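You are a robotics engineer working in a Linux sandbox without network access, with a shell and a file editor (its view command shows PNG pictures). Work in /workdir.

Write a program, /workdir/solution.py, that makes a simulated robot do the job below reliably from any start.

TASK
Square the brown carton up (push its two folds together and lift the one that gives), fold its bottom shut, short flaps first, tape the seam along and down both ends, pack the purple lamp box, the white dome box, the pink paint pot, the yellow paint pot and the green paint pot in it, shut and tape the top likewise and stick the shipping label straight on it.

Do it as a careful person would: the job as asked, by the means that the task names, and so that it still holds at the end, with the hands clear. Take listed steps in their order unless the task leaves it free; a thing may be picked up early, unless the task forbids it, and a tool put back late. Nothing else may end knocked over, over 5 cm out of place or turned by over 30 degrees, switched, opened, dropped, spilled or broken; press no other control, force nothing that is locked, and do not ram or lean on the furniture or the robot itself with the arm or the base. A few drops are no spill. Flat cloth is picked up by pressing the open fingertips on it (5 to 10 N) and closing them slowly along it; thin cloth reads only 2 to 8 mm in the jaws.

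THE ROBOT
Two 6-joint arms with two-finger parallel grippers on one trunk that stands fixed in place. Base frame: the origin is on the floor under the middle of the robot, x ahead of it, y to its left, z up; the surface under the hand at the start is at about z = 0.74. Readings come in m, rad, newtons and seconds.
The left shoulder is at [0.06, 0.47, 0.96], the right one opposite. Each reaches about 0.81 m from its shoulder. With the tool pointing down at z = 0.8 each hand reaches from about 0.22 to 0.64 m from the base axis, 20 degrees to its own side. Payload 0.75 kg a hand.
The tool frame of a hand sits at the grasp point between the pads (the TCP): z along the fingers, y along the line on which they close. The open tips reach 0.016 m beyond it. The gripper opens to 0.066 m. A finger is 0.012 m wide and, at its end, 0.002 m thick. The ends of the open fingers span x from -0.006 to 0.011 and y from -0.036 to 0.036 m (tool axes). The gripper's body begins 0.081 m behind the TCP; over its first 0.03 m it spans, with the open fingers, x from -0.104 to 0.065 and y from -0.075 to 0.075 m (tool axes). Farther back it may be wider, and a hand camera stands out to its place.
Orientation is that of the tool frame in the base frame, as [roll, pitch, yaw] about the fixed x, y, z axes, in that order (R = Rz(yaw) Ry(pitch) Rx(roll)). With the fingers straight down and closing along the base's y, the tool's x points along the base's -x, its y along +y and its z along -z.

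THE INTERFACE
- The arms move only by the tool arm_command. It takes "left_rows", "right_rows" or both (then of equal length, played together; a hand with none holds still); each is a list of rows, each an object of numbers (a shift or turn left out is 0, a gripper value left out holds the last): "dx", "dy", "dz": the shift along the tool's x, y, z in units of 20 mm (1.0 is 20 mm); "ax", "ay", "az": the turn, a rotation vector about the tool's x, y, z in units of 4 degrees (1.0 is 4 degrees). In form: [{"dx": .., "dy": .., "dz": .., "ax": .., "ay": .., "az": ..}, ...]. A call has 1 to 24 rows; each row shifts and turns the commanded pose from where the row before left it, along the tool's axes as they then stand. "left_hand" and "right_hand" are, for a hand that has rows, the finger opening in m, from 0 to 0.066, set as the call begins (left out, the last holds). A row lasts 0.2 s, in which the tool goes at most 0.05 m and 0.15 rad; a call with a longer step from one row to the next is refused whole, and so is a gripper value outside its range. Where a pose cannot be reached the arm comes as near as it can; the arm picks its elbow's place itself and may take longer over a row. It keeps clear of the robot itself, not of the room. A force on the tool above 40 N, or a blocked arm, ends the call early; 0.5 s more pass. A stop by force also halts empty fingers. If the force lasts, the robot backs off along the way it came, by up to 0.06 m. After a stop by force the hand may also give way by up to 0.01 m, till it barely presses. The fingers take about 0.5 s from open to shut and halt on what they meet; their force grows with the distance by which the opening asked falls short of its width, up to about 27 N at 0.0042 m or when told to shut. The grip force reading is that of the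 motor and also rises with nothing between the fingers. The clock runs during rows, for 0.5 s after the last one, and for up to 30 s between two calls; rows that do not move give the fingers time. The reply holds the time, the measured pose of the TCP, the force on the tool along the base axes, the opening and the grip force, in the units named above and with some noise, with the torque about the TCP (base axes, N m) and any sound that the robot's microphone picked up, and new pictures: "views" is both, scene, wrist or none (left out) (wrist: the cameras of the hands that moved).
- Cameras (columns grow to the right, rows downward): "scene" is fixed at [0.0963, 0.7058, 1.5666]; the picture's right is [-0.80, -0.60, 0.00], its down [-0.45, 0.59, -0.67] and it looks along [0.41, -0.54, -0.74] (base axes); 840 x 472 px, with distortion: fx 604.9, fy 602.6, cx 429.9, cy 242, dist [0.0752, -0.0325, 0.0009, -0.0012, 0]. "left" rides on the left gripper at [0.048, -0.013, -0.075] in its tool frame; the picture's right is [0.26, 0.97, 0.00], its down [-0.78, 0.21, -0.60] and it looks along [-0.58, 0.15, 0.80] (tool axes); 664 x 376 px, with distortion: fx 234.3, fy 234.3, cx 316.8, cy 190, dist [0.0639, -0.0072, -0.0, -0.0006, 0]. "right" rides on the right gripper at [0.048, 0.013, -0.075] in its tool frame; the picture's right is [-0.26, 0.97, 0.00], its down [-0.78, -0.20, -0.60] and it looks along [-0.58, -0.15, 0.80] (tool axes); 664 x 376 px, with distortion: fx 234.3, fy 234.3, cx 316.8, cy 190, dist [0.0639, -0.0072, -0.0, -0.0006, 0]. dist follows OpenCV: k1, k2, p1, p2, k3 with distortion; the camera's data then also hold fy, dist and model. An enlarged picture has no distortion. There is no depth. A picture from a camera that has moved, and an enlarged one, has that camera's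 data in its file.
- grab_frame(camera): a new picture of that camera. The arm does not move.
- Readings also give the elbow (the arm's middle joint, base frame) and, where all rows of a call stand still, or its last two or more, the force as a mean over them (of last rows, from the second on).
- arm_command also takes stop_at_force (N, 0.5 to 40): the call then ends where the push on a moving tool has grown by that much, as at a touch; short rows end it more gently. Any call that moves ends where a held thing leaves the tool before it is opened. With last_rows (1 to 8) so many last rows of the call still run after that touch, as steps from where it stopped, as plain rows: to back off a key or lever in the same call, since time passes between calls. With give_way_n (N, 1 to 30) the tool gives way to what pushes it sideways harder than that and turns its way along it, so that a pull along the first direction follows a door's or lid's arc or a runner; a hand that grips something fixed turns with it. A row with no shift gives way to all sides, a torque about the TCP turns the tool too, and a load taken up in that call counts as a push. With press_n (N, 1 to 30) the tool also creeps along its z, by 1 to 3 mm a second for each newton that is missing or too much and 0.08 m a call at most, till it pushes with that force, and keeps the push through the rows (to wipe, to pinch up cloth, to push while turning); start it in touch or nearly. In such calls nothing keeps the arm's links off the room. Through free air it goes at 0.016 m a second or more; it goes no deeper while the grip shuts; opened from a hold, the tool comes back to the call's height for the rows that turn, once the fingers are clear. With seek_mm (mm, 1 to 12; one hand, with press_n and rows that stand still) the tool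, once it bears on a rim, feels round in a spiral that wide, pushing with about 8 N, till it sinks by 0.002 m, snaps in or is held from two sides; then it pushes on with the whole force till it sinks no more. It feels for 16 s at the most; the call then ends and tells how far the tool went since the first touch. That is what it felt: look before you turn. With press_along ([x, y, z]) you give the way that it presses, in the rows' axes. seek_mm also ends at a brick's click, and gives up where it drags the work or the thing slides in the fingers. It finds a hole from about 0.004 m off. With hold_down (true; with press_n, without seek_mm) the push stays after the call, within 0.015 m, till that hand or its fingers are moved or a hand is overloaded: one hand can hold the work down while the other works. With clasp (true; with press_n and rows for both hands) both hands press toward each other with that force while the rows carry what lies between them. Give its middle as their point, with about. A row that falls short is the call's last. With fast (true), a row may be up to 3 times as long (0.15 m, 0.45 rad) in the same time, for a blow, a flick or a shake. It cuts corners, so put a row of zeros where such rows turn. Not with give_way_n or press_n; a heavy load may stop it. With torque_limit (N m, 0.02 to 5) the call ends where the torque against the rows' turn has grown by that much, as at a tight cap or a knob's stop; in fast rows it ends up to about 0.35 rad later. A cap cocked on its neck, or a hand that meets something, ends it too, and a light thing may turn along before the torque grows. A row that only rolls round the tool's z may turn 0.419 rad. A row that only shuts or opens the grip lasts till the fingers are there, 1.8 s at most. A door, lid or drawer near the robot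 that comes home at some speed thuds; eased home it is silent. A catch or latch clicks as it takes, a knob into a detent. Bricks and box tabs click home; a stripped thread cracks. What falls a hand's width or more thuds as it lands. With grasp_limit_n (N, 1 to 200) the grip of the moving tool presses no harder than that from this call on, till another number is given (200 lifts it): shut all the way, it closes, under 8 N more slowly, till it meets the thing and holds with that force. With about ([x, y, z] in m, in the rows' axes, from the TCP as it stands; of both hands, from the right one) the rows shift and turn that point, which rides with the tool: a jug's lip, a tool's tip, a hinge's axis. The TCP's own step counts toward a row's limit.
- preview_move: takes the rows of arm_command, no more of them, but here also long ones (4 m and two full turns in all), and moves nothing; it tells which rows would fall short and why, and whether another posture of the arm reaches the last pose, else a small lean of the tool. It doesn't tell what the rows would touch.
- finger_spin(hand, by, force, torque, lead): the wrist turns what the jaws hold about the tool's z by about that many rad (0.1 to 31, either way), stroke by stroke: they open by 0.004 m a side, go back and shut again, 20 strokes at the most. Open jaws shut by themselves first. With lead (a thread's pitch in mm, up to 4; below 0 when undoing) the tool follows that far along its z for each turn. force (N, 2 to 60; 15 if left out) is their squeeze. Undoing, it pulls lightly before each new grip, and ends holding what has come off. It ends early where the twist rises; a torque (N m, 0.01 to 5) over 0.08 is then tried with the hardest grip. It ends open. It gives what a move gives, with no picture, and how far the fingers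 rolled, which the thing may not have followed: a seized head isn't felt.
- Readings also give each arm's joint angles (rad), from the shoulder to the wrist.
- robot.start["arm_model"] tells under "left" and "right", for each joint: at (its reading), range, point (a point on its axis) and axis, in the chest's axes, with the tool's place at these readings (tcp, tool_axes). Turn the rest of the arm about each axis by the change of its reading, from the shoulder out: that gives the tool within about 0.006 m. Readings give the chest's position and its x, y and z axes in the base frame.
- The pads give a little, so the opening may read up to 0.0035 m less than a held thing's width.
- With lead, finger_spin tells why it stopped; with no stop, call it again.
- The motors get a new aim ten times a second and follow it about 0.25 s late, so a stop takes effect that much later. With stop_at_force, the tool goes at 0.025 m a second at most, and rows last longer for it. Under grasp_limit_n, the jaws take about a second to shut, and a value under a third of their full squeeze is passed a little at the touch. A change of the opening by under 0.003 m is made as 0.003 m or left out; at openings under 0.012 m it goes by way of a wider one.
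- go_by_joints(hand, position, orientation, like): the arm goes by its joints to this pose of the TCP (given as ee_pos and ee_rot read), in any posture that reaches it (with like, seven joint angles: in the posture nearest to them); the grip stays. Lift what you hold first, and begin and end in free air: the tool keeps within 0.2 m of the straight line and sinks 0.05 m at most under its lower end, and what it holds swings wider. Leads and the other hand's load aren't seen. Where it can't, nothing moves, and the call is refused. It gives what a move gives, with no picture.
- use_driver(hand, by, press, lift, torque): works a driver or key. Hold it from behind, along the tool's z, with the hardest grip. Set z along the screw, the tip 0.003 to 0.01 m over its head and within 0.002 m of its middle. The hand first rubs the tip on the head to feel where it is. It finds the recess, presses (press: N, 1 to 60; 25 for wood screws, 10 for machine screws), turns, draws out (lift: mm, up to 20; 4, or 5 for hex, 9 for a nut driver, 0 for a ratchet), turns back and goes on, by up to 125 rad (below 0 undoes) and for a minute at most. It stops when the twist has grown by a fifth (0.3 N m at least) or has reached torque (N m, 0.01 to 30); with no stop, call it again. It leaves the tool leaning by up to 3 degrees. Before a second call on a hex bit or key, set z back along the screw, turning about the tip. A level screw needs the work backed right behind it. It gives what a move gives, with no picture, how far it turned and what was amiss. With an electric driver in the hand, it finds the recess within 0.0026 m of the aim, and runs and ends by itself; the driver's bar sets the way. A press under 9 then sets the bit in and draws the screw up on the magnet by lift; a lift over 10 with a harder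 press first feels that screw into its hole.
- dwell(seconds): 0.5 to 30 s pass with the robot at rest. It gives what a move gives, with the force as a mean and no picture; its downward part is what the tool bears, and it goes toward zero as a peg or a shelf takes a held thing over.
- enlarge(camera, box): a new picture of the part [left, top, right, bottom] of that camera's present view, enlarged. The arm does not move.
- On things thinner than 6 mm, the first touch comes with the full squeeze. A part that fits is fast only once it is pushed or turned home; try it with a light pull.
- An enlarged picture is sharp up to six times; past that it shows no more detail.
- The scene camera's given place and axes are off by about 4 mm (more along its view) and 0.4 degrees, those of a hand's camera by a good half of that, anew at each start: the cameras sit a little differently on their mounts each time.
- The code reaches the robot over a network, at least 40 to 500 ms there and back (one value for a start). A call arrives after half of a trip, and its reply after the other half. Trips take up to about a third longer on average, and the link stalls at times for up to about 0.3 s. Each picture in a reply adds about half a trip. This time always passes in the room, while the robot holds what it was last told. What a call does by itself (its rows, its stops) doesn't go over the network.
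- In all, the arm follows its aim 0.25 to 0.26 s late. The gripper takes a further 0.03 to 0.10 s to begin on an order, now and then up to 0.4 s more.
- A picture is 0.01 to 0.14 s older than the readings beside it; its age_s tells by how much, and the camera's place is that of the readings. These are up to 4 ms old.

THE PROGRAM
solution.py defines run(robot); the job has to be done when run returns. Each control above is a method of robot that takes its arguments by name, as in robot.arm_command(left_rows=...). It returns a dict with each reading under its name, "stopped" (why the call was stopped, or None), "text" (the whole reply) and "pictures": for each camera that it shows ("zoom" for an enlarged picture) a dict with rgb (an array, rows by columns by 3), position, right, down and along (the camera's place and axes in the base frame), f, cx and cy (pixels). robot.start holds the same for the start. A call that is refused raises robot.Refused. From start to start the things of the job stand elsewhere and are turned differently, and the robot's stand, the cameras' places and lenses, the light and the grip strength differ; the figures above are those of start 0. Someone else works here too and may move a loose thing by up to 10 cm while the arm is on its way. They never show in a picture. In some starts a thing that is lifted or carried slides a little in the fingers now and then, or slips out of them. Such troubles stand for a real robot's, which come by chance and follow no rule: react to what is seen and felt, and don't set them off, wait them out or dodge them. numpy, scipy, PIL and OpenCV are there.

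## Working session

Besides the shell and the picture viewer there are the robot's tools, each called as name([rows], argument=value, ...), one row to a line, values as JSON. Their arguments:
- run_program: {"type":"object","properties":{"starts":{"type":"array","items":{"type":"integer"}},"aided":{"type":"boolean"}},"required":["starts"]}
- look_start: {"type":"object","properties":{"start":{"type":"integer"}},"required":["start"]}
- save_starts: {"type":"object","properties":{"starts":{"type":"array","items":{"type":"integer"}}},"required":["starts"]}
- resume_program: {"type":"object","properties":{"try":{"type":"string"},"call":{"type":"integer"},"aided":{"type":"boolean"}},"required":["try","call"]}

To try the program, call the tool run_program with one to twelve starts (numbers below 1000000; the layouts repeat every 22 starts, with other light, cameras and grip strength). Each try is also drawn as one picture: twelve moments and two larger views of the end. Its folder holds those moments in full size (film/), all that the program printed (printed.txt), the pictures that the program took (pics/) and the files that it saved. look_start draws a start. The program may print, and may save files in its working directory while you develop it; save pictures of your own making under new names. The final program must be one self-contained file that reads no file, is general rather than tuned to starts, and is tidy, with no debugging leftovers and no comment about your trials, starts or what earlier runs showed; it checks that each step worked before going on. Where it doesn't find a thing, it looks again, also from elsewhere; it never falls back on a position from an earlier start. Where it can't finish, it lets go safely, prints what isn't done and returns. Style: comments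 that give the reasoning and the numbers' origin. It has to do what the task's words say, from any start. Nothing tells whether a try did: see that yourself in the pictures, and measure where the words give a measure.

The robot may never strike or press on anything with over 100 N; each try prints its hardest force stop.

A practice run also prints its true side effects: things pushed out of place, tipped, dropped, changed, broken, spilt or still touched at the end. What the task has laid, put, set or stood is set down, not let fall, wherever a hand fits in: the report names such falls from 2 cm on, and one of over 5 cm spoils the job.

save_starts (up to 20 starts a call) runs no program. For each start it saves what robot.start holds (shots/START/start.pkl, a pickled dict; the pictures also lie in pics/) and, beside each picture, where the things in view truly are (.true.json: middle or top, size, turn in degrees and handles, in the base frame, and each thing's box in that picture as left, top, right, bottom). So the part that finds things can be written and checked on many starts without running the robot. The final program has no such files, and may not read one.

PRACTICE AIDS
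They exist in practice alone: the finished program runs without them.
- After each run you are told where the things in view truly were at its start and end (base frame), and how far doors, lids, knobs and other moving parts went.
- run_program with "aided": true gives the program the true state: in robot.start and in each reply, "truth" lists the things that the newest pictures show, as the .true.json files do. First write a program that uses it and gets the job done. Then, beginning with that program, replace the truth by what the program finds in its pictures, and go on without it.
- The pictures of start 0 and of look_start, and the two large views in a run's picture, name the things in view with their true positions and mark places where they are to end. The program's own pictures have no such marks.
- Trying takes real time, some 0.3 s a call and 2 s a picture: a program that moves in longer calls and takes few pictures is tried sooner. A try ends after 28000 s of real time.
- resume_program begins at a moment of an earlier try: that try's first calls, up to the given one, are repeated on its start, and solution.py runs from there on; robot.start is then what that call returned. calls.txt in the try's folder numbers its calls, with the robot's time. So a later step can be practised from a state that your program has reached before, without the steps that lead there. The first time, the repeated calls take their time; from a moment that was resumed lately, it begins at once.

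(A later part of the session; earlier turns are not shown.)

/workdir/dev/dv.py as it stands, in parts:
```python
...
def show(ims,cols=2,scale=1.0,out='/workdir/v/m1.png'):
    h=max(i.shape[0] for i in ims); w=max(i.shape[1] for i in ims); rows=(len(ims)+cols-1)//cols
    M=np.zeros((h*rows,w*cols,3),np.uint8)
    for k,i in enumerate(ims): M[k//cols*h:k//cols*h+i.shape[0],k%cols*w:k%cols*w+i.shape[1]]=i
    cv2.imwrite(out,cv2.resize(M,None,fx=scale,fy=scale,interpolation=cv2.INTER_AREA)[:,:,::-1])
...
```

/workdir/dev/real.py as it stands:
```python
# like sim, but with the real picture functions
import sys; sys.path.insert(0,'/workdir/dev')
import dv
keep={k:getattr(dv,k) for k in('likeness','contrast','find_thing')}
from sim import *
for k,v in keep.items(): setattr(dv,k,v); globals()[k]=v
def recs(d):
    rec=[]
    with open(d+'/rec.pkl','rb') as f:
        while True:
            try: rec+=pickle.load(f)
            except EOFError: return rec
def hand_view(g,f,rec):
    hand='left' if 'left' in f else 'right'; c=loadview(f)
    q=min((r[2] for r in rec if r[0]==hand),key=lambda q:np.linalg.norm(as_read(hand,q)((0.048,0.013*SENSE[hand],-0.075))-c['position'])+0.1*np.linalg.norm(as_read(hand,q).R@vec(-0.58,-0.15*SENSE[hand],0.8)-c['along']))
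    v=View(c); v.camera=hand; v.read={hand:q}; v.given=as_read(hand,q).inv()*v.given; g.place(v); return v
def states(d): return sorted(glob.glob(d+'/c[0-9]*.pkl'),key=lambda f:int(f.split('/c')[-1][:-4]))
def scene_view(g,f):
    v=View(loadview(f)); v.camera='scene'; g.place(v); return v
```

```bash
cd /workdir && ls runs/100_start53/ runs/100_start53/pics | tail -120 | tr '\n' ' '; sed -n 478,512p runs/100_start53/calls.txt | cut -c1-200; cat dev/t_sv.py; cat runs/100_start53/printed.txt | tail -20
```

```text
387_left.json 387_left.png 393_left.json 393_left.png 408_left.json 408_left.png 411_zoom.json 411_zoom.png 412_zoom.json 412_zoom.png 413_zoom.json 413_zoom.png 415_left.json 415_left.png 418_left.json 418_left.png 433_left.json 433_left.png 435_zoom.json 435_zoom.png 436_zoom.json 436_zoom.png 437_zoom.json 437_zoom.png 439_left.json 439_left.png 443_left.json 443_left.png 458_left.json 458_left.png 461_zoom.json 461_zoom.png 462_zoom.json 462_zoom.png 463_zoom.json 463_zoom.png 466_left.json 466_left.png 475_zoom.json 475_zoom.png 476_zoom.json 476_zoom.png 477_zoom.json 477_zoom.png 480_left.json 480_left.png 484_zoom.json 484_zoom.png 485_zoom.json 485_zoom.png 486_zoom.json 486_zoom.png 490_zoom.json 490_zoom.png 500_zoom.json 500_zoom.png 501_zoom.json 501_zoom.png 502_zoom.json 502_zoom.png 508_zoom.json 508_zoom.png 517_zoom.json 517_zoom.png 518_zoom.json 518_zoom.png 519_zoom.json 519_zoom.png 521_zoom.json 521_zoom.png 527_right.json 527_right.png 529_right.json 529_right.png 538_right.json 538_right.png 551_right.json 551_right.png 557_right.json 557_right.png 567_zoom.json 567_zoom.png 568_zoom.json 568_zoom.png 569_zoom.json 569_zoom.png 571_zoom.json 571_zoom.png 578_right.json 578_right.png 580_right.json 580_right.png 590_right.json 590_right.png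 626_right.json 626_right.png 640_zoom.json 640_zoom.png 641_zoom.json 641_zoom.png 642_zoom.json 642_zoom.png 643_zoom.json 643_zoom.png 647_left.json 647_left.png 659_zoom.json 659_zoom.png 684_zoom.json 684_zoom.png 687_right.json 687_right.png 688_zoom.json 688_zoom.png 691_zoom.json 691_zoom.png 692_zoom.json 692_zoom.png 693_zoom.json 693_zoom.png 478 1109.4 s grab_frame
479 1110.6 s arm_command
480 1112.0 s arm_command
481 1113.8 s arm_command
482 1117.2 s arm_command
483 1120.5 s arm_command
484 1124.1 s arm_command
485 1128.1 s arm_command
486 1130.1 s arm_command
487 1130.1 s grab_frame
488 1132.1 s arm_command
489 1134.1 s arm_command
490 1137.1 s arm_command
491 1139.9 s arm_command
492 1142.5 s arm_command
493 1143.2 s go_by_joints
494 1144.0 s go_by_joints
495 1145.2 s arm_command
496 1147.2 s arm_command
497 1149.8 s arm_command
498 1153.2 s arm_command
499 1153.3 s grab_frame
500 1157.1 s arm_command
501 1159.4 s arm_command
502 1160.2 s go_by_joints
503 1161.0 s go_by_joints
504 1163.8 s arm_command
505 1163.8 s grab_frame
506 1167.1 s arm_command
507 1170.6 s arm_command
508 1174.0 s arm_command
509 1175.8 s arm_command
510 1177.2 s arm_command
511 1178.9 s arm_command
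512 1182.7 s arm_command
from real import *
ims=[]
for f in sys.argv[1:]:
    (v,),c0,free,c,T,n,(s,)=pickle.load(open('/workdir/runs/'+f+'.pkl','rb'))
    row,col=grid(*[(np.arange(512)-256)/s.focal/2]*2); uv=v.project(s.eye(np.c_[col,row,0*row+1])).reshape(512,512,2).astype(np.float32)
    rgb=cv2.remap(v.rgb,uv,None,cv2.INTER_LINEAR); rgb=np.clip(255*(rgb/255)**0.7,0,255).astype(np.uint8)
    m=cv2.resize((np.dstack([s.card,s.draw(c.slabs()),1-s.known])*255).astype(np.uint8),(512,512))
    ims+=[rgb[90:430,100:420],m[90:430,100:420]]
show(ims,4)
Trouble: a move was stopped (stopped in row 5 (left hand): the held thing left the tool; the commanded pose is now the measured one).
Trouble: a move was stopped (stopped in row 11 (right hand): the arm was blocked; the commanded pose is now the measured one).
Trouble: a move was stopped (stopped in row 9 (right hand): the arm was blocked; the commanded pose is now the measured one).
```

```bash
cd /workdir && cat src/f_see.py
```

```text
# ---------------------------------------------------------- finding things
# A thing is known by the colour and the outline of its top. Sizes (mm) are measured on pictures.

SIZES = {"lamp": (105, 36, 32), "dome": (52, 52, 40), "pink": (46, 46, 40), "yellow": (46, 46, 40),
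         "green": (46, 46, 40), "label": (76, 114, 0)}
POTS = ("pink", "yellow", "green")
ITEMS = ("lamp", "dome", *POTS)
HEIGHTS = {"gun": 0.029, "label": 0.075, **{name: SIZES[name][2] / 2000 for name in ITEMS}}
SYMMETRY = {"lamp": 180, "dome": 90, "pink": 5, "yellow": 5, "green": 5, "label": 180, "gun": 360}
# Hue (degrees), how far it may be off, and the least saturation. The other things are white.
COLOURS = {"pink": (-23, 14, 0.3), "yellow": (48, 9, 0.42), "green": (136, 25, 0.24), "lamp": (270, 22, 0.16), "gun": (2, 9, 0.25)}


def rectangle(x, y, top, drop):
    """An outline as rows of point, outward direction and the depth of the side below it."""
    rows = []
    for out in (X, Y, -X, -Y):
        along = np.cross(Z, out)
        half = vec(np.ptp(x), np.ptp(y), 0) / 2000
        length = abs(along @ half) - 0.004
        for t in np.linspace(-length, length, int(length / 0.004) + 3):
            rows.append(np.r_[vec(np.mean(x), np.mean(y), top) / 1000 + out * half + along * t, out, drop / 1000])
    return np.array(rows)


def circle(x, y, top, radius, angles=np.arange(0, 360, 15)):
    out = turn(Z, angles) @ X
    return np.c_[(vec(x, y, top) + out * radius) / 1000, out, np.zeros(len(out))]


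OUTLINES = {name: rectangle((-a / 2, a / 2), (-b / 2, b / 2), c / 2, c) for name, (a, b, c) in SIZES.items()}
OUTLINES.update({pot: circle(0, 0, 20, 16.5) for pot in POTS})
OUTLINES["gun"] = np.r_[rectangle((-153, -23.5), (-28.5, -6), 16, 42), circle(35, 9.3, 26, 35.5)]
ANCHORS = {"gun": vec(-0.088, -0.017, 0)}        # the gun's coloured patch is its handle


def likeness(view, name):
    """A picture that steps up by about 1 from the surroundings to a thing's colour."""
    rgb = cv2.GaussianBlur(view.rgb.astype(np.float32) / 255, (0, 0), 0.7)
    if name not in COLOURS:
        return np.log(np.maximum(rgb.min(2), 0.2)) / 0.4
    hue, spread, least = COLOURS[name]
    h, s, v = cv2.split(cv2.cvtColor(rgb, cv2.COLOR_RGB2HSV))
    near = (spread - np.abs((h - hue + 180) % 360 - 180)) / 4
    return 1.5 * np.clip(np.min([near + 0.5, (s - least) / 0.16 + 0.5, (v - 0.18) / 0.1], axis=0), 0, 1)


def patches(view, name, image, height):
    """The middles of the patches in a picture that could be this thing, with its middle at that height."""
    top, found = height + OUTLINES[name][0, 2], []
    area = 0.003 if name == "gun" else np.prod(np.ptp(OUTLINES[name][:, :2], axis=0))
    for level in [0.7] if name in COLOURS else np.log([0.8, 0.62, 0.48]) / 0.4:
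        mask = cv2.morphologyEx((image > level).astype(np.uint8), cv2.MORPH_OPEN, np.ones((2, 2)))
        for contour in cv2.findContours(mask, cv2.RETR_EXTERNAL, cv2.CHAIN_APPROX_SIMPLE)[0]:
            hull = cv2.convexHull(contour)[:, 0]
            if len(hull) > 3 and (view.rays(hull)[:, 2] < -0.1).all():
                (x, y), sides, _ = cv2.minAreaRect(view.at_height(hull, top)[:, :2].astype(np.float32))
                if (0.3 < np.prod(sides) / area < (8 if name in POTS else 4) and 0.19 < x < 0.8 and abs(y) < 0.8
                        and all(np.hypot(x - p[0], y - p[1]) > 0.01 for p in found)):
                    found.append(vec(x, y, height))
    return found


def contrast(view, images, outline, poses, width):
    """For each pose, how much of the outline has a likeness just within it and not just without."""
    points, out = poses[:, None](outline[:, :3]), apply(poses.R[:, None], outline[:, 3:6])
    # A side that faces the camera may have the colour too, so there the thing ends at the side's foot.
    faced = ((view.pose.p - points) * out).sum(-1) > 0
    inner, outer = (view.project(p.reshape(-1, 3)) for p in (
        points - out * width, points + out * width - Z * (faced * outline[:, 6])[..., None]))
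    steps = np.max([view.sample(image, inner) - view.sample(image, outer) for image in images], axis=0).reshape(faced.shape)
    # A fifth of the outline may be off the picture at no loss.
    return np.nansum(np.tanh(steps), axis=1) / np.maximum(np.isfinite(steps).sum(1), 0.8 * len(outline))


def fit_thing(view, images, name, middle):
    """The pose near this middle at which the thing's outline fits best, and how well (0 to 1)."""
    outline, anchor = OUTLINES[name], ANCHORS.get(name, np.zeros(3))
    pixel = np.linalg.norm(middle - view.pose.p) / view.focal[0]
    yaw, yaws = 0.0, np.arange(0, SYMMETRY[name], 6.0) if name not in POTS else np.zeros(1)
    for step in (0.005, 0.002, 0.001, 0.0005):
        dx, dy, turns = grid(np.arange(-3, 4) * step, np.arange(-3, 4) * step, yaw + yaws)
        poses = Pose(middle + np.c_[dx, dy, 0 * dx], turn(Z, turns))
        best = contrast(view, images, outline, poses * Pose(-anchor), max(step, pixel)).argmax()
        middle, yaw, yaws = poses.p[best], turns[best], np.arange(-3, 4) * step * 300 * (len(yaws) > 1)
    if name == "label":
        yaw = yaw % 180 - 180         # its free end, along its -y, is the one toward the robot
    pose = Pose(middle, turn(Z, yaw)) * Pose(-anchor)
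    return contrast(view, images, outline, pose[None], max(0.002, 1.5 * pixel))[0], pose


def find_thing(name, views, last=None, may_lie=False):
    """The thing's pose from the view that shows it best, or None. It is likelier to be near its last pose."""
    best, height = (0.5, None), last.p[2] if last and not tipped(last) else TABLE + HEIGHTS[name]
    for view in views:
        image = likeness(view, name)
        fits = [fit_thing(view, [image], name, middle) for middle in patches(view, name, image, height)]
        if last:
            fits.append(fit_thing(view, [image], name, last(ANCHORS.get(name, np.zeros(3)))))
        if last and name in COLOURS and max(fit for fit, _ in fits) < 0.75:
            # Glare bleaches a glossy top, so where the thing was, white may stand in for its colour.
            fit, pose = fit_thing(view, [image, likeness(view, "white")], name, last(ANCHORS.get(name, np.zeros(3))))
            fits.append((fit - 0.15, pose))
        for fit, pose in fits:
            best = max(best, (fit - (last.gap(pose)[0] if last else 0), pose), key=lambda found: found[0])
    # From near by, the top of a pot that stands fits by 0.9.
    lying = may_lie and name in POTS and best[0] < 0.7 and find_tipped_pot(name, views, last)
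    if lying:
        return lying
    if last and best[1]:
        alike = best[1] * Pose(R=turn(Z, np.arange(0, 360, SYMMETRY[name])))
        return alike[np.argmax(alike.R[:, :, 0] @ last.R[:, 0])]
    return best[1]


def pot_surface():
    """Points 4 mm apart all over a pot, the outward direction at each, and which may be coloured and which black."""
    rows = [circle(0, 0, z, 22.5, np.arange(0, 360, 10)) for z in range(-18, 19, 4)]
    for end, radius in zip(*grid([-1, 1], range(2, 23, 4))):
        rows.append(circle(0, 0, 20 * end, radius, np.linspace(0, 360, int(1.6 * radius), endpoint=False)))
        rows[-1][:, 3:6] = Z * end
    points, out = np.concatenate(rows)[:, :3], np.concatenate(rows)[:, 3:6]
    # The lid is black but for a disc on its top, and so is a label on part of the side.
    coloured = (points[:, 2] < 0.009) | (np.hypot(*points.T[:2]) < 0.0165)
    return points, out, coloured, ~coloured | (out[:, 2] == 0)


def tipped(pose):
    return pose.R[2, 2] < 0.7


def find_tipped_pot(name, views, last):
    """The pose of a pot that lies on its side not far from its last place, or None if it does not."""
    points, out, coloured, black = pot_surface()
    images = [likeness(view, name) for view in views]
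    spots = [(spot, view, image) for view, image in zip(views, images) for spot in patches(view, name, image, TABLE + 0.005)]
    if not spots:
        return None
    spot, view, image = min(spots, key=lambda found: np.linalg.norm(found[0] - last.p) + 0.02 * (not found[1].inside(
        found[1].project(found[0]), 40).all()))
    shade = view.rgb.max(2).astype(np.float32)
    dark = np.clip(3 - 5 * shade / np.nanmedian(view.sample(shade, view.project(spot + circle(0, 0, 0, 55)[:, :3]))), -1, 1)

    def fit(height, R, yaws):
        """How much of its visible surface has the right colour at best, as a share of its outline's 1900 square mm."""
        middle, yaw = vec(*spot[:2], TABLE + height), 0.0
        for step in (0.01, 0.004, 0.001):
            dx, dy, turns = grid(np.arange(-3, 4) * step, np.arange(-3, 4) * step, yaw + yaws)
            poses = Pose(middle + np.c_[dx, dy, 0 * dx], turn(Z, turns) @ R)
            uv = view.project(poses[:, None](points).reshape(-1, 3)).reshape(len(dx), -1, 2)
            right = np.maximum(np.where(coloured, np.minimum(view.sample(image, uv) / 0.6 - 1, 1), -1),
                               np.where(black, view.sample(dark, uv) * np.where(coloured, 0.5, 0.8), -1))
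            fits = np.nansum(right * np.maximum(apply(poses.R[:, None], out) @ unit(view.pose.p - middle), 0), 1) * 16 / 1900
            best = fits.argmax()
            middle, yaw, yaws = poses.p[best], turns[best], np.arange(-3, 4) * step * 500 * (len(yaws) > 1)
        return fits[best], poses[best]
    (standing, _), (lying, pose) = fit(0.02, np.eye(3), np.zeros(1)), fit(0.023, turn(Y, 90), np.arange(0, 360, 20))
    log("tipped?", name, round(standing, 2), round(lying, 2), pose.p)
    return pose if lying > max(0.5, standing + 0.1) else None


def find_notice(views):
    """The foot of the instruction sheet at the back of the table: white, 420 mm wide, leaning back by 15 degrees."""
    foot = np.array([(0, y, 0, -1, 0, 0, 0) for y in np.linspace(-0.205, 0.205, 30)])
    sides = np.array([(0.26 * up, k * 0.21, 0.97 * up, 0, k, 0, 0) for k in (-1, 1) for up in np.linspace(0.01, 0.12, 8)])
    x, y, yaw = grid(np.arange(0.55, 0.95, 0.005), np.arange(-0.2, 0.21, 0.04), np.arange(-20, 21, 2))
    poses, images = Pose(np.c_[x, y, 0 * x + TABLE], turn(Z, yaw)), [[likeness(view, "white")] for view in views]
    fits = np.max([contrast(view, image, foot, poses, 0.005) for view, image in zip(views, images)], axis=0)
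    if fits.max() < 0.5:
        return None
    # The foot gives the line that it stands on, and the sides its place along that line.
    poses = poses[fits.argmax()] * Pose(np.outer(np.arange(-0.2, 0.2, 0.004), Y))
    return poses[np.argmax(sum(contrast(view, image, np.r_[foot, sides, sides], poses, 0.008) for view, image in zip(views, images)))]


# ------------------------------------------------------- finding the carton

class Silhouette:
    """A view's card-coloured pixels, redrawn as a small picture without distortion round a point."""
    SIZE, FIELD = 256, 0.3            # pixels, and metres to either side of that point

    def __init__(self, view, middle, backdrop, covers, things):
        """backdrop is a view of the same camera with the carton painted out.

        covers are boxes that may hide card, and things are boxes that may also look like it."""
        self.eye = Pose(view.pose.p, axes_zy(middle - view.pose.p, -Z))
        self.focal = self.SIZE / 2 * np.linalg.norm(middle - view.pose.p) / self.FIELD
        self.card, lit = self.redraw(view)
        front = [slab for slab in covers + things if np.linalg.norm(slab.pose.p - self.eye.p) < np.linalg.norm(middle - self.eye.p) + 0.15]
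        hidden, alike = (cv2.dilate(mask, np.ones((5, 5))) for mask in (
            self.draw(front), np.maximum(self.draw(things), np.minimum(2 * self.redraw(backdrop)[0], 1))))
        # Brown proves nothing in front of wood or tape; its lack proves nothing in deep shade or behind something.
        self.known = self.card * (1 - alike) + (1 - self.card) * cv2.erode(lit, np.ones((3, 3))) * (1 - hidden)

    def redraw(self, view):
        """How brown and how well lit each pixel is, from 0 to 1."""
        row, column = grid(*[(np.arange(self.SIZE) - self.SIZE / 2) / self.focal] * 2)
        uv = view.project(self.eye(np.c_[column, row, 0 * row + 1])).reshape(self.SIZE, self.SIZE, 2).astype(np.float32)
        layers = np.dstack([(brownness(view.rgb) - 0.2) / 0.3, view.rgb.max(2) / 20 - 1]).clip(0, 1).astype(np.float32)
        return cv2.split(cv2.remap(cv2.GaussianBlur(layers, (0, 0), 0.4 * view.focal[0] / self.focal), uv, None, cv2.INTER_LINEAR))

    def draw(self, slabs, scale=1.0, fine=3):
        picture = np.zeros((self.SIZE * fine,) * 2, np.uint8)
        for corners in self.eye.inv()(np.array([slab.corners() for slab in slabs]).reshape(-1, 8, 3)):
            if corners[:, 2].min() > 0.02:
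                uv = (corners[:, :2] / corners[:, 2:] * self.focal * scale + self.SIZE / 2 + 0.5) * fine - 0.5
                cv2.fillConvexPoly(picture, cv2.convexHull(np.rint(uv * 16).astype(np.int32)), 255, cv2.LINE_8, 4)
        return cv2.resize(picture, (self.SIZE,) * 2, interpolation=cv2.INTER_AREA).astype(np.float32) / 255

    def misfit(self, slabs, scale, blur):
        difference = cv2.GaussianBlur(((self.draw(slabs, scale) - self.card) * self.known).astype(np.float32), (0, 0), blur)
        return difference[::int(blur), ::int(blur)].ravel() * int(blur)

    def disagreement(self, carton):
        """The area where the carton is drawn on no card, or card is left over beside it, as a share of its own."""
        drawn = self.draw(carton.slabs())
        near = cv2.dilate(drawn, np.ones((21, 21))) * self.known
        return ((np.abs(drawn - self.card) > 0.6) * near).sum() / ((drawn * np.maximum(self.known, 0.4)).sum() + 1)


def fit_carton(carton, silhouette):
    """Slide, turn and shear the carton, and swing its upper flaps, till it covers just the card in the picture."""
    def varied(x):
        pose = carton.pose.turned(Z, x[2], carton.middle.p).shifted((x[0] / 1000, x[1] / 1000, 0))
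        return Carton(pose, carton.opened + x[3] * shears, carton.flaps).folded(
            {flap: carton.flaps[flap] + angle for flap, angle in zip(free, x[5:])})

    def misfit(x, blur):
        # The camera's distance may be 2 % off, so the drawing's scale is left free too.
        return silhouette.misfit(varied(x).slabs(), 1 + x[4] / 100, blur)

    # A flap that is shut, or a short one that has not been touched, is known well enough.
    free = [(wall, carton.end_up) for wall in WALLS
            if carton.stands and carton.flaps[wall, carton.end_up] not in ((90,) if wall in LONG_WALLS else (0, 90))]
    shears = carton.opened > FLAT and not carton.shut
    x, steps = np.zeros(5 + len(free)), np.r_[2, 2, 0.8, 1, 0.5, [2] * len(free)]
    stiffness = np.r_[0.001, 0.001, 0.003, 0.1, 2, [0.02] * len(free)]    # a weak pull toward what is expected
    for blur in (12, 12, 8, 8, 5, 0, 3, 3, 1.5, 1.5):
        if not blur:
            # A flap that is far from where it should be gives no slope to follow, so each is tried all round.
            for k, flap in enumerate(free, 5):
                tries = np.r_[x[k], np.arange(-70, 100, 15) - carton.flaps[flap]]
                x[k] = min(tries, key=lambda a: np.sum(misfit(np.r_[x[:k], a, x[k + 1:]], 3) ** 2) + stiffness[k] * a * a)
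            continue
        now = misfit(x, blur)
        slopes = np.array([misfit(x + step, blur) - misfit(x - step, blur) for step in np.diag(steps)]) / (2 * steps[:, None])
        held = stiffness + (np.arange(len(x)) > 2) * 100 * (blur > 5)
        x -= np.linalg.solve(slopes @ slopes.T + np.diag(held), slopes @ now + stiffness * x)
    return varied(x)


def seek_carton(carton, silhouette):
    """Guesses for a carton that is not as it was left: tipped a quarter turn, swung, sheared and slid."""
    guesses, score = [], (2 * silhouette.card - 1) * silhouette.known
    for tip, yaw, opened in zip(*grid([0, -90, 90], np.arange(-60, 61, 20), [SQUARE] if carton.shut else [FLAT, 20, 45, 70, 90, 110])):
        guess = Carton(Pose(R=turn(Z, yaw) @ carton.pose.R @ turn(X, tip)), opened, carton.flaps)
        if not carton.shut and max(guess.pose.R[2, 1], -guess.pose.R[2, 2]) < 0.7:
            continue                  # an open tube looks the same either way up
        lowest = min(slab.corners()[:, 2].min() for slab in guess.slabs())
        guess.pose = guess.pose.shifted((carton.middle.p - guess.middle.p) * [1, 1, 0] + Z * (TABLE - lowest))
        match = cv2.matchTemplate(np.pad(score, 56), silhouette.draw(guess.slabs()), cv2.TM_CCORR)
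        row, column = np.array(np.unravel_index(match.argmax(), match.shape)) - 56
        ray = silhouette.eye.R @ vec(column, row, silhouette.focal)
        spot = silhouette.eye.p + ray * (carton.middle.p - silhouette.eye.p)[2] / ray[2]
        guess.pose = guess.pose.shifted(spot - carton.middle.p)
        guesses.append((match.max(), guess))
    return [guess for _, guess in sorted(guesses, key=lambda found: -found[0])[:6]]
```

```bash
cd /workdir && cat src/g_cell.py
```

```text
# ------------------------------------------------------------ the work cell

CAMERA = vec(0.048, 0, -0.075)    # where a hand's camera sits, in the tool's frame

GUN = [block((-153, -22), (-29, -6), (-22, 18)), block((-17, 91), (-28, 46), (-29, 29)),
       block((0, 74), (-45, 63), (-29, 29)), block((-40, 95), (-47, 20), (-29, -25)),
       block((80, 122), (-56, 20), (-29, 27)), block((116, 152), (-66, -27), (-29, 27))]
ROLLER = vec(0.140, -0.054, 0)    # its radius is 12 mm
PARTS = {name: [Slab(Pose(), np.array(size) / 2000)] for name, size in SIZES.items()}
PARTS["gun"] = GUN
PARTS["feeder"] = [block((-60, 60), (-33, 85), (-75, -1))]       # in the frame of its label
PARTS["notice"] = [block((0, 100), (-215, 215), (0, 300), Pose(R=turn(Y, 15)))]
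PARTS.update({pot: [Slab(Pose(R=turn(Z, a)), (0.023, 0.0095, 0.02)) for a in (0, 45, 90, 135)] for pot in POTS})


def placed(pose, slabs):
    return [Slab(pose * slab.pose, slab.half, slab.name) for slab in slabs]


def leanings(most=60, step=10, spin=15):
    """Tool axes that lean up to `most` degrees any way from straight down, at any roll."""
    a, b, roll = grid(np.arange(-most, most + 1, step), np.arange(-most, most + 1, step), np.arange(0, 360, spin))
    near = np.hypot(a, b) <= most
    return from_rotvec(np.radians(np.c_[a, b, 0 * a][near])) @ turn(Z, roll[near]) @ DOWN


def tip_at(point, R):
    return Pose(point - R @ TIP, R)


def touching(point, push, R, opening=0.0):
    """The tool's pose when the foremost corner of its fingertips just touches a face."""
    corner = 0.0055 * np.abs(R[..., 0] @ push) + (opening / 2 + 0.002) * np.abs(R[..., 1] @ push)
    return tip_at(point - corner[..., None] * push, R)


def lookouts(hand):
    """Postures from which a hand's camera sees its side of the table."""
    side = vec(1, -SENSE[hand], 1)
    return [postures(hand, viewing(hand, p * side, target * side, roll))[0]
            for p, target, roll in (((0.36, 0.36, 1.0), (0.5, 0.38, TABLE), 0), ((0.42, 0.3, 1.02), (0.47, 0.5, TABLE), -70))]


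# The fingers take the gun's handle as near the roll as they fit, to keep the lever of its weight short.
GUN_PINCH = vec(-0.033, -0.017, -0.007)
GUN_GRIP = tip_at(GUN_PINCH, DOWN @ turn(Z, 180))


class Cell(Rig):
    """The robot with what it knows of the things round it."""

    def __init__(self, robot):
        super().__init__(robot)
        self.blank()

    def blank(self):
        self.things = {}
        self.packed = {}              # the things in and on the carton, in the frame of its deck
        self.carton = None
        self.room = list(ROOM)
        self.gun_held = GUN_GRIP.inv()
        self.gun_home = None
        self.leeway = 0.0             # how much of the model's margin is given up, once no way is found with it
        self.glimpses = {}            # where the scene camera last showed each thing
        self.overlooked = None        # a thing that a hand's camera missed, though it was where it should be
        self.tries = 0                # how often the present step has failed
        self.fallen = set()           # things that have slipped out of a hand
        self.taken = None             # the pose of the thing last picked up, and the postures above and on it

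    def contents(self):
        return [slab for name, pose in self.packed.items() for slab in placed(self.carton.deck * pose, PARTS[name])]

    def obstacles(self, hand, without=(), other_arm=True):
        slabs = self.room + [slab for name, pose in self.things.items() if name not in without for slab in placed(pose, PARTS[name])]
        if "contents" not in without:
            slabs = slabs + self.contents()
        if self.carton and "carton" not in without:
            slabs = slabs + [slab for slab in self.carton.slabs() if slab.name not in without]
        if other_arm:
            other = self.left if hand == "right" else self.right
            slabs = slabs + self.sweep(other.hand, other.q, max(other.width, 0.02), other.load)
        return slabs

    @staticmethod
    def sweep(hand, q, opening, load=()):
        """The boxes that an arm fills at these postures."""
        shape = Shape.arm(hand, q, opening, load)
        return [Slab(Pose(p, R), half) for ps, Rs in zip(shape.p, shape.R) for p, R, half in zip(ps, Rs, shape.half)]

    def gaps(self, hand, slabs, opening, load=None, tips=0):
        """A function that tells how near an arm comes to these boxes, or to itself, at postures."""
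        fixed, load = Shape.of(slabs), self.arms[hand].load if load is None else load

        def least(q):
            shape = Shape.arm(hand, q, opening, load, tips)
            return np.minimum(shape.gaps(fixed, 0.04) + self.leeway, self_gaps(shape))
        return least

    def go(self, hand, q, opening=None, speed=0.2, spin=38, without=()):
        """Take an arm to a posture by a clear way."""
        arm = self.arms[hand]
        arm.trim = np.zeros(6)
        clear = self.gaps(hand, self.obstacles(hand, without), max(self.opening(hand), opening or 0))

        def gaps(q):
            """The gun has to stay on edge, so tipping it by more than 25 degrees counts as coming close."""
            return np.minimum(clear(q), 0.067 - 0.1 * np.abs(forward(hand, q).R[:, 2, 2])) if arm.carried == "gun" else clear(q)
        for tries_left in (2, 1, 0):
            try:
                return self.travel(hand, route(arm, q, gaps, plain=tries_left == 2), speed=speed, spin=spin, widths={hand: opening})
            except NoWay:
                log("REFUSED", hand, arm.q, q)
                if not tries_left:
                    raise

    def resting(self, hand):
        """A raised posture in which the arm hides least of the table from the scene camera."""
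        eye = self.scene.given.p
        table = np.stack(grid(np.arange(0.28, 0.66, 0.06), np.arange(-0.56, 0.57, 0.07), [TABLE]), -1)
        station = np.stack(grid(np.arange(0.24, 0.61, 0.06), np.arange(-0.18, 0.19, 0.06), [0.8, 1.0]), -1)

        def cost(q):
            slabs = self.sweep(hand, q, OPEN)
            hidden = np.any([slab.crossed(eye, np.r_[table, station], 0.01) for slab in slabs], axis=0)
            return hidden.sum() - 8 * q[0] - 5 * q[1] + 1000 * (min(slab.distance(eye[None])[0] for slab in slabs) < 0.12)
        return min((vec(waist, lean, 1.5 - lean, 0, 1.4, 0) for waist in np.arange(-1.4, 0.3, 0.2) for lean in (-0.3, -0.55, -0.8)), key=cost)

    def park(self, hand, opening=None):
        if np.abs(self.arms[hand].q - self.rests[hand]).max() > 0.2:
            self.go(hand, self.rests[hand], opening)

    def look_from(self, hand, q):
        return self.view(hand, self.move(**{hand: q}, speed=0.2, hold=1, views="wrist")["pictures"][hand])

    def table_views(self):
        return [self.look("scene", block((220, 750), sorted((k * -40, k * 680)), (740, 800)).corners()) for k in (1, -1)]

    def survey(self):
        """Calibrate the arms on the flat carton and find everything on the table."""
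        self.rests = {hand: self.resting(hand) for hand in HANDS}
        for hand in HANDS:
            self.jump(hand, self.arms[hand].q - [0, 0.02, 0, 0, 0, 0])
        for _ in range(3):
            self.move(self.rests["left"], self.rests["right"], speed=0.2)
            whole = self.look("scene")
            place = find_flat_carton(whole)
            if place is None:
                self.rests = {hand: q - [0.3, 0, 0, 0, 0, 0] for hand, q in self.rests.items()}
                continue
            middle = vec(*place[:2], TABLE + 0.01)
            views = [self.look("scene", Slab(Pose(middle), (0.2, 0.27, 0)).corners())]
            sides = [whole] + self.table_views()
            for hand in HANDS:
                views += [self.look_from(hand, q) for q in calibration_postures(self.arms[hand], middle)]
                sides += [self.look_from(hand, q) for q in lookouts(hand)]
                self.move(**{hand: self.rests[hand]}, speed=0.2)
            reads = {hand: arm.q - arm.offset for hand, arm in self.arms.items()}
            calibration = Calibration(self, views, place)
            shares = calibration.fit((45, 30, 18, 10, 5, 3))
            calibration.views = views = views + sides
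            calibration.use(calibration.x)
            found = {name: find_thing(name, views[::-1]) for name in OUTLINES}
            for name in (*POTS, "dome", "label"):
                if found[name]:
                    fits = [(view, *fit_thing(view, [likeness(view, name)], name, found[name].p)) for view in views
                            if view.inside(view.project(found[name].p), 10).all()]
                    top = Z * OUTLINES[name][0, 2]
                    calibration.tie(found[name].p[2] + top[2], [(view, pose.p + top) for view, fit, pose in fits if fit > 0.78])
            log("ties", [len(seen) for _, seen in calibration.sightings], calibration.disagreement().std(), np.round(shares, 2))
            calibration.fit((3, 3))
            log("ties", calibration.disagreement().std(), np.round(calibration.x * calibration.SPREAD, 4))
            self.carton = calibration.use(calibration.x)
            for hand, arm in self.arms.items():
                arm.q = reads[hand] + arm.offset
            self.views = views
            # All views agree on the carton unless it was moved meanwhile.
            if shares.min() > 0.25:
                break
        else:
            raise Trouble("the flat carton was not found")
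        self.things = {"notice": notice for notice in [find_notice(sides)] if notice}
        for name in OUTLINES:
            self.things[name] = find_thing(name, sides) or find_thing(name, views) or self.search(name)
        self.things["feeder"] = self.things["label"]
        self.bound_table()
        self.paint_out(whole)

    def paint_out(self, view):
        """Keep a view of the room without the flat carton, to know what else in it is brown."""
        outline = self.carton.middle(block((-220, 220), (0, 10), (-150, 150)).corners())
        view.rgb = cv2.fillConvexPoly(view.rgb.copy(), cv2.convexHull(view.project(outline).astype(np.int32)), (99, 99, 99))
        self.backdrop = view

    def bound_table(self):
        """The table reaches at least as far toward the robot as the things that stand on it."""
        feet = [slab for name in (*ITEMS, "feeder") for slab in placed(self.things[name], PARTS[name])]
        self.edge = min([slab.corners()[:, 0].min() for slab in feet] + [slab.corners()[:, 0].min() + 0.015 for slab in self.carton.slabs()])

    def see_carton(self):
        """Measure the carton anew, with the angles of its long upper flaps once it stands."""
        view = self.look("scene", Slab(Pose(self.carton.middle.p), (0.26, 0.32, 0.14)).corners())
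        arms = [slab for hand in HANDS for slab in self.sweep(hand, self.joints(hand), self.opening(hand), self.arms[hand].load)]
        things = [slab for name, pose in self.things.items() if name != "notice" for slab in placed(pose, PARTS[name])]
        silhouette = Silhouette(view, self.carton.middle.p, self.backdrop, arms + self.contents(), things)
        fits = [fit_carton(self.carton, silhouette)]
        # A good fit leaves 0.5 to 3 % in dispute.
        if silhouette.disagreement(fits[0]) > 0.035:
            fits += [fit_carton(guess, silhouette) for guess in seek_carton(self.carton, silhouette)]
        carton = min(fits, key=lambda fit: silhouette.disagreement(fit) + 0.02 * (fit is not fits[0]))
        if FLAT != carton.opened < 4.5:
            carton = fit_carton(Carton(carton.pose), silhouette)
        self.saw(view, silhouette, carton)
        if silhouette.disagreement(carton) > 0.09:
            # It may be partly out of the picture, so the next one is taken round where it seems to be.
            self.carton.pose = self.carton.pose.shifted((carton.middle.p - self.carton.middle.p) * [1, 1, 0])
            raise Trouble("the carton is not as it should be")
        self.carton = carton

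    def confirm_carton(self):
        """Make sure, just before touching it, that the carton is still where the hands were sent."""
        expected = self.carton
        self.see_carton()
        distance, angle = expected.middle.gap(self.carton.middle)
        # A difference that comes again and again is one between the views, with and without the arms in them.
        if distance > 0.008 + 0.002 * self.tries or angle > 3 + self.tries:
            raise Trouble("the carton was moved")
        self.carton = expected

    def search(self, name, last=None):
        """Look for a thing from everywhere."""
        for hand in HANDS:
            self.park(hand)
        found = find_thing(name, self.table_views(), last)
        for hand in HANDS[::-1] if last and last.p[1] < 0 else HANDS:
            for q in lookouts(hand):
                if not found:
                    self.go(hand, q)
                    found = find_thing(name, [self.look(hand)], last, may_lie=bool(last))
            self.park(hand)
        if not found:
            raise Trouble(f"the {name} was not found")
        return found

    def see_thing(self, name, hand, in_jaws=False):
        """Measure a thing anew with the camera of the hand that is taking it. Returns its shift."""
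        last = self.things[name]
        seen = find_thing(name, [self.look(hand)], last, may_lie=not in_jaws)
        self.saw_thing(name, seen)
        if not seen and (in_jaws or name == self.overlooked):       # the fingers may hide it
            self.overlooked = None
            return Pose()
        self.things[name] = seen or self.search(name, last)
        distance, angle = last.gap(self.things[name])
        self.overlooked = name if not seen and distance < 0.01 else None
        if not seen or distance > 0.01 or angle > 8:
            raise Trouble(f"the {name} was moved")
        return seen * last.inv()

    def look_round(self):
        """With the hands out of the way, see where the carton and the loose things are by now."""
        for hand in HANDS:
            self.park(hand)
        self.see_carton()
        views = self.table_views()
        for name in OUTLINES:
            if name in self.things and not tipped(self.things[name]):
                last = self.things[name]
                seen = find_thing(name, views, last)
                self.saw_round(name, seen)
                # What this camera has shown before is no news; a hand's camera may have seen better since.
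                if seen and min(pose.gap(seen)[0] for pose in (last, self.glimpses.get(name, last))) > 0.007:
                    self.things[name] = seen
                self.glimpses[name] = seen or last
        self.things["feeder"] = self.things.get("label", self.things["feeder"])

    def settle(self, hand):
        """Take out what the joints still lack of their aim."""
        arm = self.arms[hand]
        for _ in range(3):
            if self.at(hand).gap(arm.aim)[0] < 0.0015:
                break
            arm.trim = np.clip(arm.trim + 0.9 * (arm.q - self.joints(hand)), -0.03, 0.03)
            self.play({hand: [arm.q] * 2})
```

```bash
cd /workdir/dev && python t_sv.py 100_start52/see117 100_start52/see124 100_start52/see150 100_start52/see155; cat /workdir/src/c_carton.py; ls /workdir/runs/100_start53/pics | grep right | tr '\n' ' '
```

```text
# ------------------------------------------------------- the carton's shape
# Measured on enlarged pictures of the flat carton. Its frame sits in the middle of the inner face
# of the "front" wall, the long one that lies on the table at first: x runs along that wall to the
# left, y across the tube to the "back" wall, z from the bottom flaps to the top flaps.

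LONG, WIDE, BOARD = 0.24, 0.17, 0.004
HALF_LONG_WALL, HALF_SHORT_WALL, FLAP, SLOT = 0.051, 0.047, 0.085, 0.003
DECK, STANDING = HALF_LONG_WALL + BOARD / 2, HALF_LONG_WALL + FLAP     # from the middle to a shut end, an open end
FLAT = 2.0                        # degrees that the flat carton stands open
SQUARE = 89.0                     # and that the squared one does; the play of its flaps leaves it a little short
WALLS = ("front", "left", "back", "right")
LONG_WALLS, SHORT_WALLS = WALLS[::2], WALLS[1::2]
LYING = np.c_[Y, Z, X]            # the frame's axes as the carton lies at first, turned straight


class Slab:
    """A box: its frame and half sizes."""

    def __init__(self, pose, half, name=""):
        self.pose, self.half, self.name = pose, np.array(half, float), name

    def corners(self):
        return self.pose(np.array([[i, j, k] for i in (-1, 1) for j in (-1, 1) for k in (-1, 1)]) * self.half)

    def crossed(self, eye, points, grow=0.0):
        """Whether the sight lines from the eye to the points pass through the box."""
        o = (eye - self.pose.p) @ self.pose.R
        d = (points - eye) @ self.pose.R
        d = np.where(np.abs(d) < 1e-9, 1e-9, d)
        a, b = (-self.half - grow - o) / d, (self.half + grow - o) / d
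        enter, leave = np.minimum(a, b).max(1), np.maximum(a, b).min(1)
        return (enter < leave) & (enter < 1) & (leave > 0)

    def distance(self, points):
        return np.linalg.norm(np.maximum(np.abs((points - self.pose.p) @ self.pose.R) - self.half, 0), axis=1)


class Carton:
    """The carton's place, how far it stands open, and how far each flap is folded in (degrees)."""

    def __init__(self, pose, opened=FLAT, flaps=None):
        self.pose, self.opened = pose, opened
        self.flaps = {(wall, end): 0.0 for wall in WALLS for end in (-1, 1)}
        self.flaps.update(flaps or {})

    def wall(self, name):
        """A wall's frame (x along it, y inward, z up the tube), half length and half height."""
        a = np.radians(self.opened)
        side = vec(-np.cos(a), np.sin(a), 0)
        start, along, length = {
            "front": (-X * LONG / 2, X, LONG), "left": (X * LONG / 2, side, WIDE),
            "back": (X * LONG / 2 + side * WIDE, -X, LONG), "right": (-X * LONG / 2 + side * WIDE, -side, WIDE)}[name]
        inward = np.cross(Z, along)
        frame = Pose(start + along * length / 2 - inward * BOARD / 2, np.c_[along, inward, Z])
        return self.pose * frame, length / 2, HALF_LONG_WALL if length == LONG else HALF_SHORT_WALL

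    def flap(self, name, end):
        """A flap's frame on its crease (z out along the flap, y inward) and half its length."""
        frame, half, height = self.wall(name)
        tilt = turn(X, -self.flaps[name, end])
        return frame * Pose(Z * end * height, tilt if end > 0 else turn(Y, 180) @ tilt), half - SLOT

    def folded(self, flaps):
        return Carton(self.pose, self.opened, {**self.flaps, **flaps})

    @property
    def middle(self):
        """The carton's axes at the middle of the tube."""
        return self.pose * Pose(turn(Z, -self.opened) @ -X * WIDE / 2)

    @property
    def stands(self):
        return abs(self.pose.R[2, 2]) > 0.7

    @property
    def shut(self):
        """Whether the bottom is taped, which also holds the tube square. Only taped flaps are at just 90 degrees."""
        return self.flaps["front", -1] == 90

    @property
    def end_up(self):
        return 1 if self.pose.R[2, 2] > 0 else -1

    @property
    def deck(self):
        """The middle of the upper end's outside once it is shut: x along the seam, z up."""
        return self.middle * Pose(R=turn(X, 90 - 90 * self.end_up)) * Pose(Z * DECK)

    def slabs(self):
        found = []
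        for name in WALLS:
            frame, half, height = self.wall(name)
            found.append(Slab(frame, (half, BOARD / 2, height), (name, 0)))
            for end in (-1, 1):
                frame, half = self.flap(name, end)
                found.append(Slab(frame * Pose(Z * FLAP / 2), (half, BOARD / 2, FLAP / 2), (name, end)))
        return found


def flat_carton(x, y, yaw):
    """The flat carton with the middle of its outline at x, y."""
    R = rot_z(yaw) @ LYING
    return Carton(Pose(vec(x, y, TABLE + BOARD) + R[:, 0] * WIDE / 2, R))


def upright_carton(x, y, yaw, end_up):
    """The squared carton on its open top flaps (end_up -1), or on its shut bottom (end_up 1)."""
    middle = Pose((x, y, TABLE + (DECK if end_up > 0 else STANDING)), rot_z(yaw) @ turn(X, 90 - 90 * end_up))
    shut = {(wall, -1): 90.0 for wall in WALLS} if end_up > 0 else {}
    return Carton(middle * Pose(turn(Z, -SQUARE) @ X * WIDE / 2), SQUARE, shut)


# ------------------------------------------------------------------ colours

def brownness(rgb):
    """Near 1 on card in any light, near 0 or below on the grey table and the black robot."""
    r, _, b = np.moveaxis(np.asarray(rgb, np.float32), -1, 0)
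    # Card reads about (170, 130, 85): half its red is missing in blue, and green lies midway.
    return (r - b) / (r + 20) / 0.42


def card_mask(rgb):
    r, g, b = np.moveaxis(np.asarray(rgb, np.float32), -1, 0)
    share = (g - b) / np.maximum(r - b, 1)
    return (brownness(rgb) > 0.5) & (share > 0.3) & (share < 0.8) & (r > 45)
000_right.json 000_right.png 021_right.json 021_right.png 023_right.json 023_right.png 024_right.json 024_right.png 026_right.json 026_right.png 027_right.json 027_right.png 029_right.json 029_right.png 030_right.json 030_right.png 032_right.json 032_right.png 041_right.json 041_right.png 045_right.json 045_right.png 202_right.json 202_right.png 204_right.json 204_right.png 214_right.json 214_right.png 250_right.json 250_right.png 337_right.json 337_right.png 340_right.json 340_right.png 355_right.json 355_right.png 361_right.json 361_right.png 367_right.json 367_right.png 379_right.json 379_right.png 527_right.json 527_right.png 529_right.json 529_right.png 538_right.json 538_right.png 551_right.json 551_right.png 557_right.json 557_right.png 578_right.json 578_right.png 580_right.json 580_right.png 590_right.json 590_right.png 626_right.json 626_right.png 687_right.json 687_right.png 
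```

View /workdir/v/m1.png

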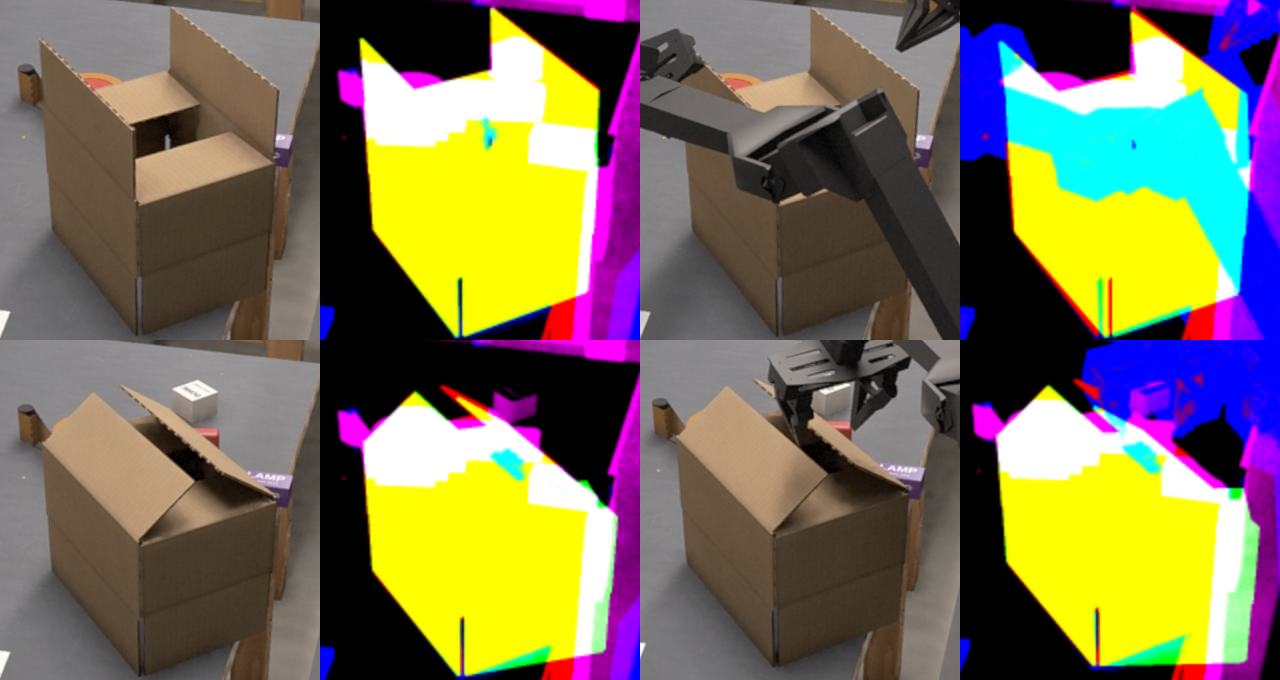

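```bash
cd /workdir && for R in runs/09[0-9]_* runs/100_*; do awk -v R=$R '/^===/{s=$2} /SAW n=/ && s>=2 && s<=5 {match($0,/ open=[0-9.]+/); a=substr($0,RSTART+6,RLENGTH-6); match($0,/true open=[0-9]+/); print s, substr($0,RSTART+10,RLENGTH-10), a}' $R/log.txt; done | awk '{k=$1" "$2; n[k]++; if(!(k in lo)||$3<lo[k])lo[k]=$3; if($3>hi[k])hi[k]=$3} END{for(k in n) print k, n[k], lo[k], hi[k]}' | sort -n; python - <<'E'
import sys; sys.path.insert(0,'dev')
from dv import *
ims=[cv2.imread(f'runs/100_start53/pics/{n}_right.png')[:,:,::-1] for n in (529,538,551,557)]
ims=[np.clip(255*(i/255)**0.7,0,255).astype(np.uint8) for i in ims]
show(ims,2)
E
ls runs/100_start53/film; cat src/p_job.py
```

```text
2 54 2 54.2 54.4
2 59 1 54.4 54.4
2 89 16 88.3 90.5
2 90 53 58.7 92.8
2 91 10 85.4 92.8
3 88 10 87.5 91.5
3 89 14 86.8 90.7
3 90 26 86.0 91.9
3 91 18 90.1 92.9
3 92 8 89.9 93.1
4 59 3 58.7 59.0
4 62 2 59.4 61.1
4 88 69 55.6 91.3
4 89 27 84.4 91.6
4 90 29 56.6 94.4
4 91 19 89.2 93.8
4 92 8 90.7 93.9
5 88 27 88.0 89.0
5 89 10 88.0 89.0
5 90 19 88.0 89.0
5 91 14 88.0 89.0
5 92 4 89.0 89.0
00_0s.png
01_34s.png
02_98s.png
03_148s.png
04_213s.png
05_314s.png
06_511s.png
07_710s.png
08_923s.png
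09_1087s.png
10_1273s.png
11_1457s.png


# ------------------------------------------------------------------ the job

TRIES = 7


class Job(Labelling):

    def withdraw(self):
        """Let go of everything safely and bring the hands clear."""
        for hand in HANDS:
            arm = self.arms[hand]
            if arm.carried and not self.has(hand, arm.carried):
                # It has slipped out, and is to be looked for below the hand.
                self.fallen.add(arm.carried)
                below = self.taken[0].shifted((arm.aim.p - forward(hand, self.taken[2]).p) * [1, 1, 0])
                inside = self.carton.deck.inv() * below
                if self.carton.shut and self.carton.end_up > 0 and arm.carried in ITEMS and (np.abs(inside.p[:2]) < (LONG / 2, WIDE / 2)).all():
                    self.packed[arm.carried] = inside.shifted(2 * BOARD * Z)
                else:
                    self.things[arm.carried] = below
                arm.unload()
            if np.abs(arm.q - self.rests[hand]).max() > 0.2 and not arm.carried:
                arm.unload()
                self.grip(hand, min(self.opening(hand) + 0.012, OPEN))
                self.back_off(hand)
        for hand in HANDS:
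            if self.arms[hand].carried:
                self.back_off(hand)
                self.park(OTHER[hand])
                if self.arms[hand].carried == "gun":
                    self.put_gun_back()
                else:
                    self.set_down(hand, *self.taken)

    def back_off(self, hand):
        """Draw a hand back along its fingers or upward, whichever has more room."""
        arm, here = self.arms[hand], self.at(hand)
        outward = np.array([unit(Z * up - here.R[:, 2] * (1 - up)) for up in ((1,) if arm.carried else (0, 0.3, 0.6, 1))])
        gaps = self.gaps(hand, self.obstacles(hand), self.opening(hand))
        try:
            track = best_track(arm, stack([here.shifted(outward * way) for way in (0.02, 0.06)]),
                               lambda q, k: 4 - 100 * gaps(q), near=50 * arm.q)[1]
            self.move(**{hand: forward(hand, track[-1])}, speed=0.06)
        except Trouble:
            pass

    def attempt(self, step, *arguments):
        """Do a step from a fresh look at the table; if it goes wrong, let go and begin it again."""
        self.leeway = 0.0
        for self.tries in range(TRIES):
            try:
                if self.tries:
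                    self.withdraw()
                self.look_round()
                self.save(f"{step.__name__}{''.join(map(str, arguments))}_{self.carton.end_up * self.carton.stands}_{self.tries}")
                if step != self.square:
                    self.clear(WORK_SPACE)
                return step(*arguments)
            except Trouble as trouble:
                print(f"Trouble: {trouble}.")
                self.trouble(trouble)
                if isinstance(trouble, NoRoom):
                    self.leeway = min(self.leeway + 0.004, 0.012)
        raise Trouble("the step failed each time")

    def steps(self):
        """What is to be done, in order: its words, its method and that method's arguments."""
        def shutting(end):
            return [(f"fold the short {end} flaps", self.fold_short_flaps), (f"fold the long {end} flaps", self.fold_long_flaps),
                    (f"tape the {end}", self.tape)]
        return [("square the carton", self.square), ("stand it bottom up", self.stand_up, -1), *shutting("bottom"),
                ("lay it on its side", self.lay_down), ("stand it upright", self.stand_up, 1), ("spread its long flaps", self.splay),
                *[(f"pack the {name} {'box' if name in ('lamp', 'dome') else 'pot'}", self.pack, name) for name in ITEMS],
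                ("move the goods clear of the flaps", self.make_way), *shutting("top"), ("stick the label on", self.label)]


def run(robot):
    job = Job(robot)
    steps = job.steps()
    try:
        job.survey()
        while steps:
            job.attempt(*steps[0][1:])
            steps.pop(0)
        print("The carton is packed, taped and labelled.")
    except Trouble as trouble:
        print(f"Stopped, as {trouble}. Not done: {', '.join(step[0] for step in steps)}.")
        with suppress(Trouble):
            job.withdraw()
            for hand in HANDS:
                job.park(hand)awk: fatal: cannot open file `runs/094_start23/log.txt' for reading: No such file or directory
awk: fatal: cannot open file `runs/094_start25/log.txt' for reading: No such file or directory
awk: fatal: cannot open file `runs/098_start23/log.txt' for reading: No such file or directory
```

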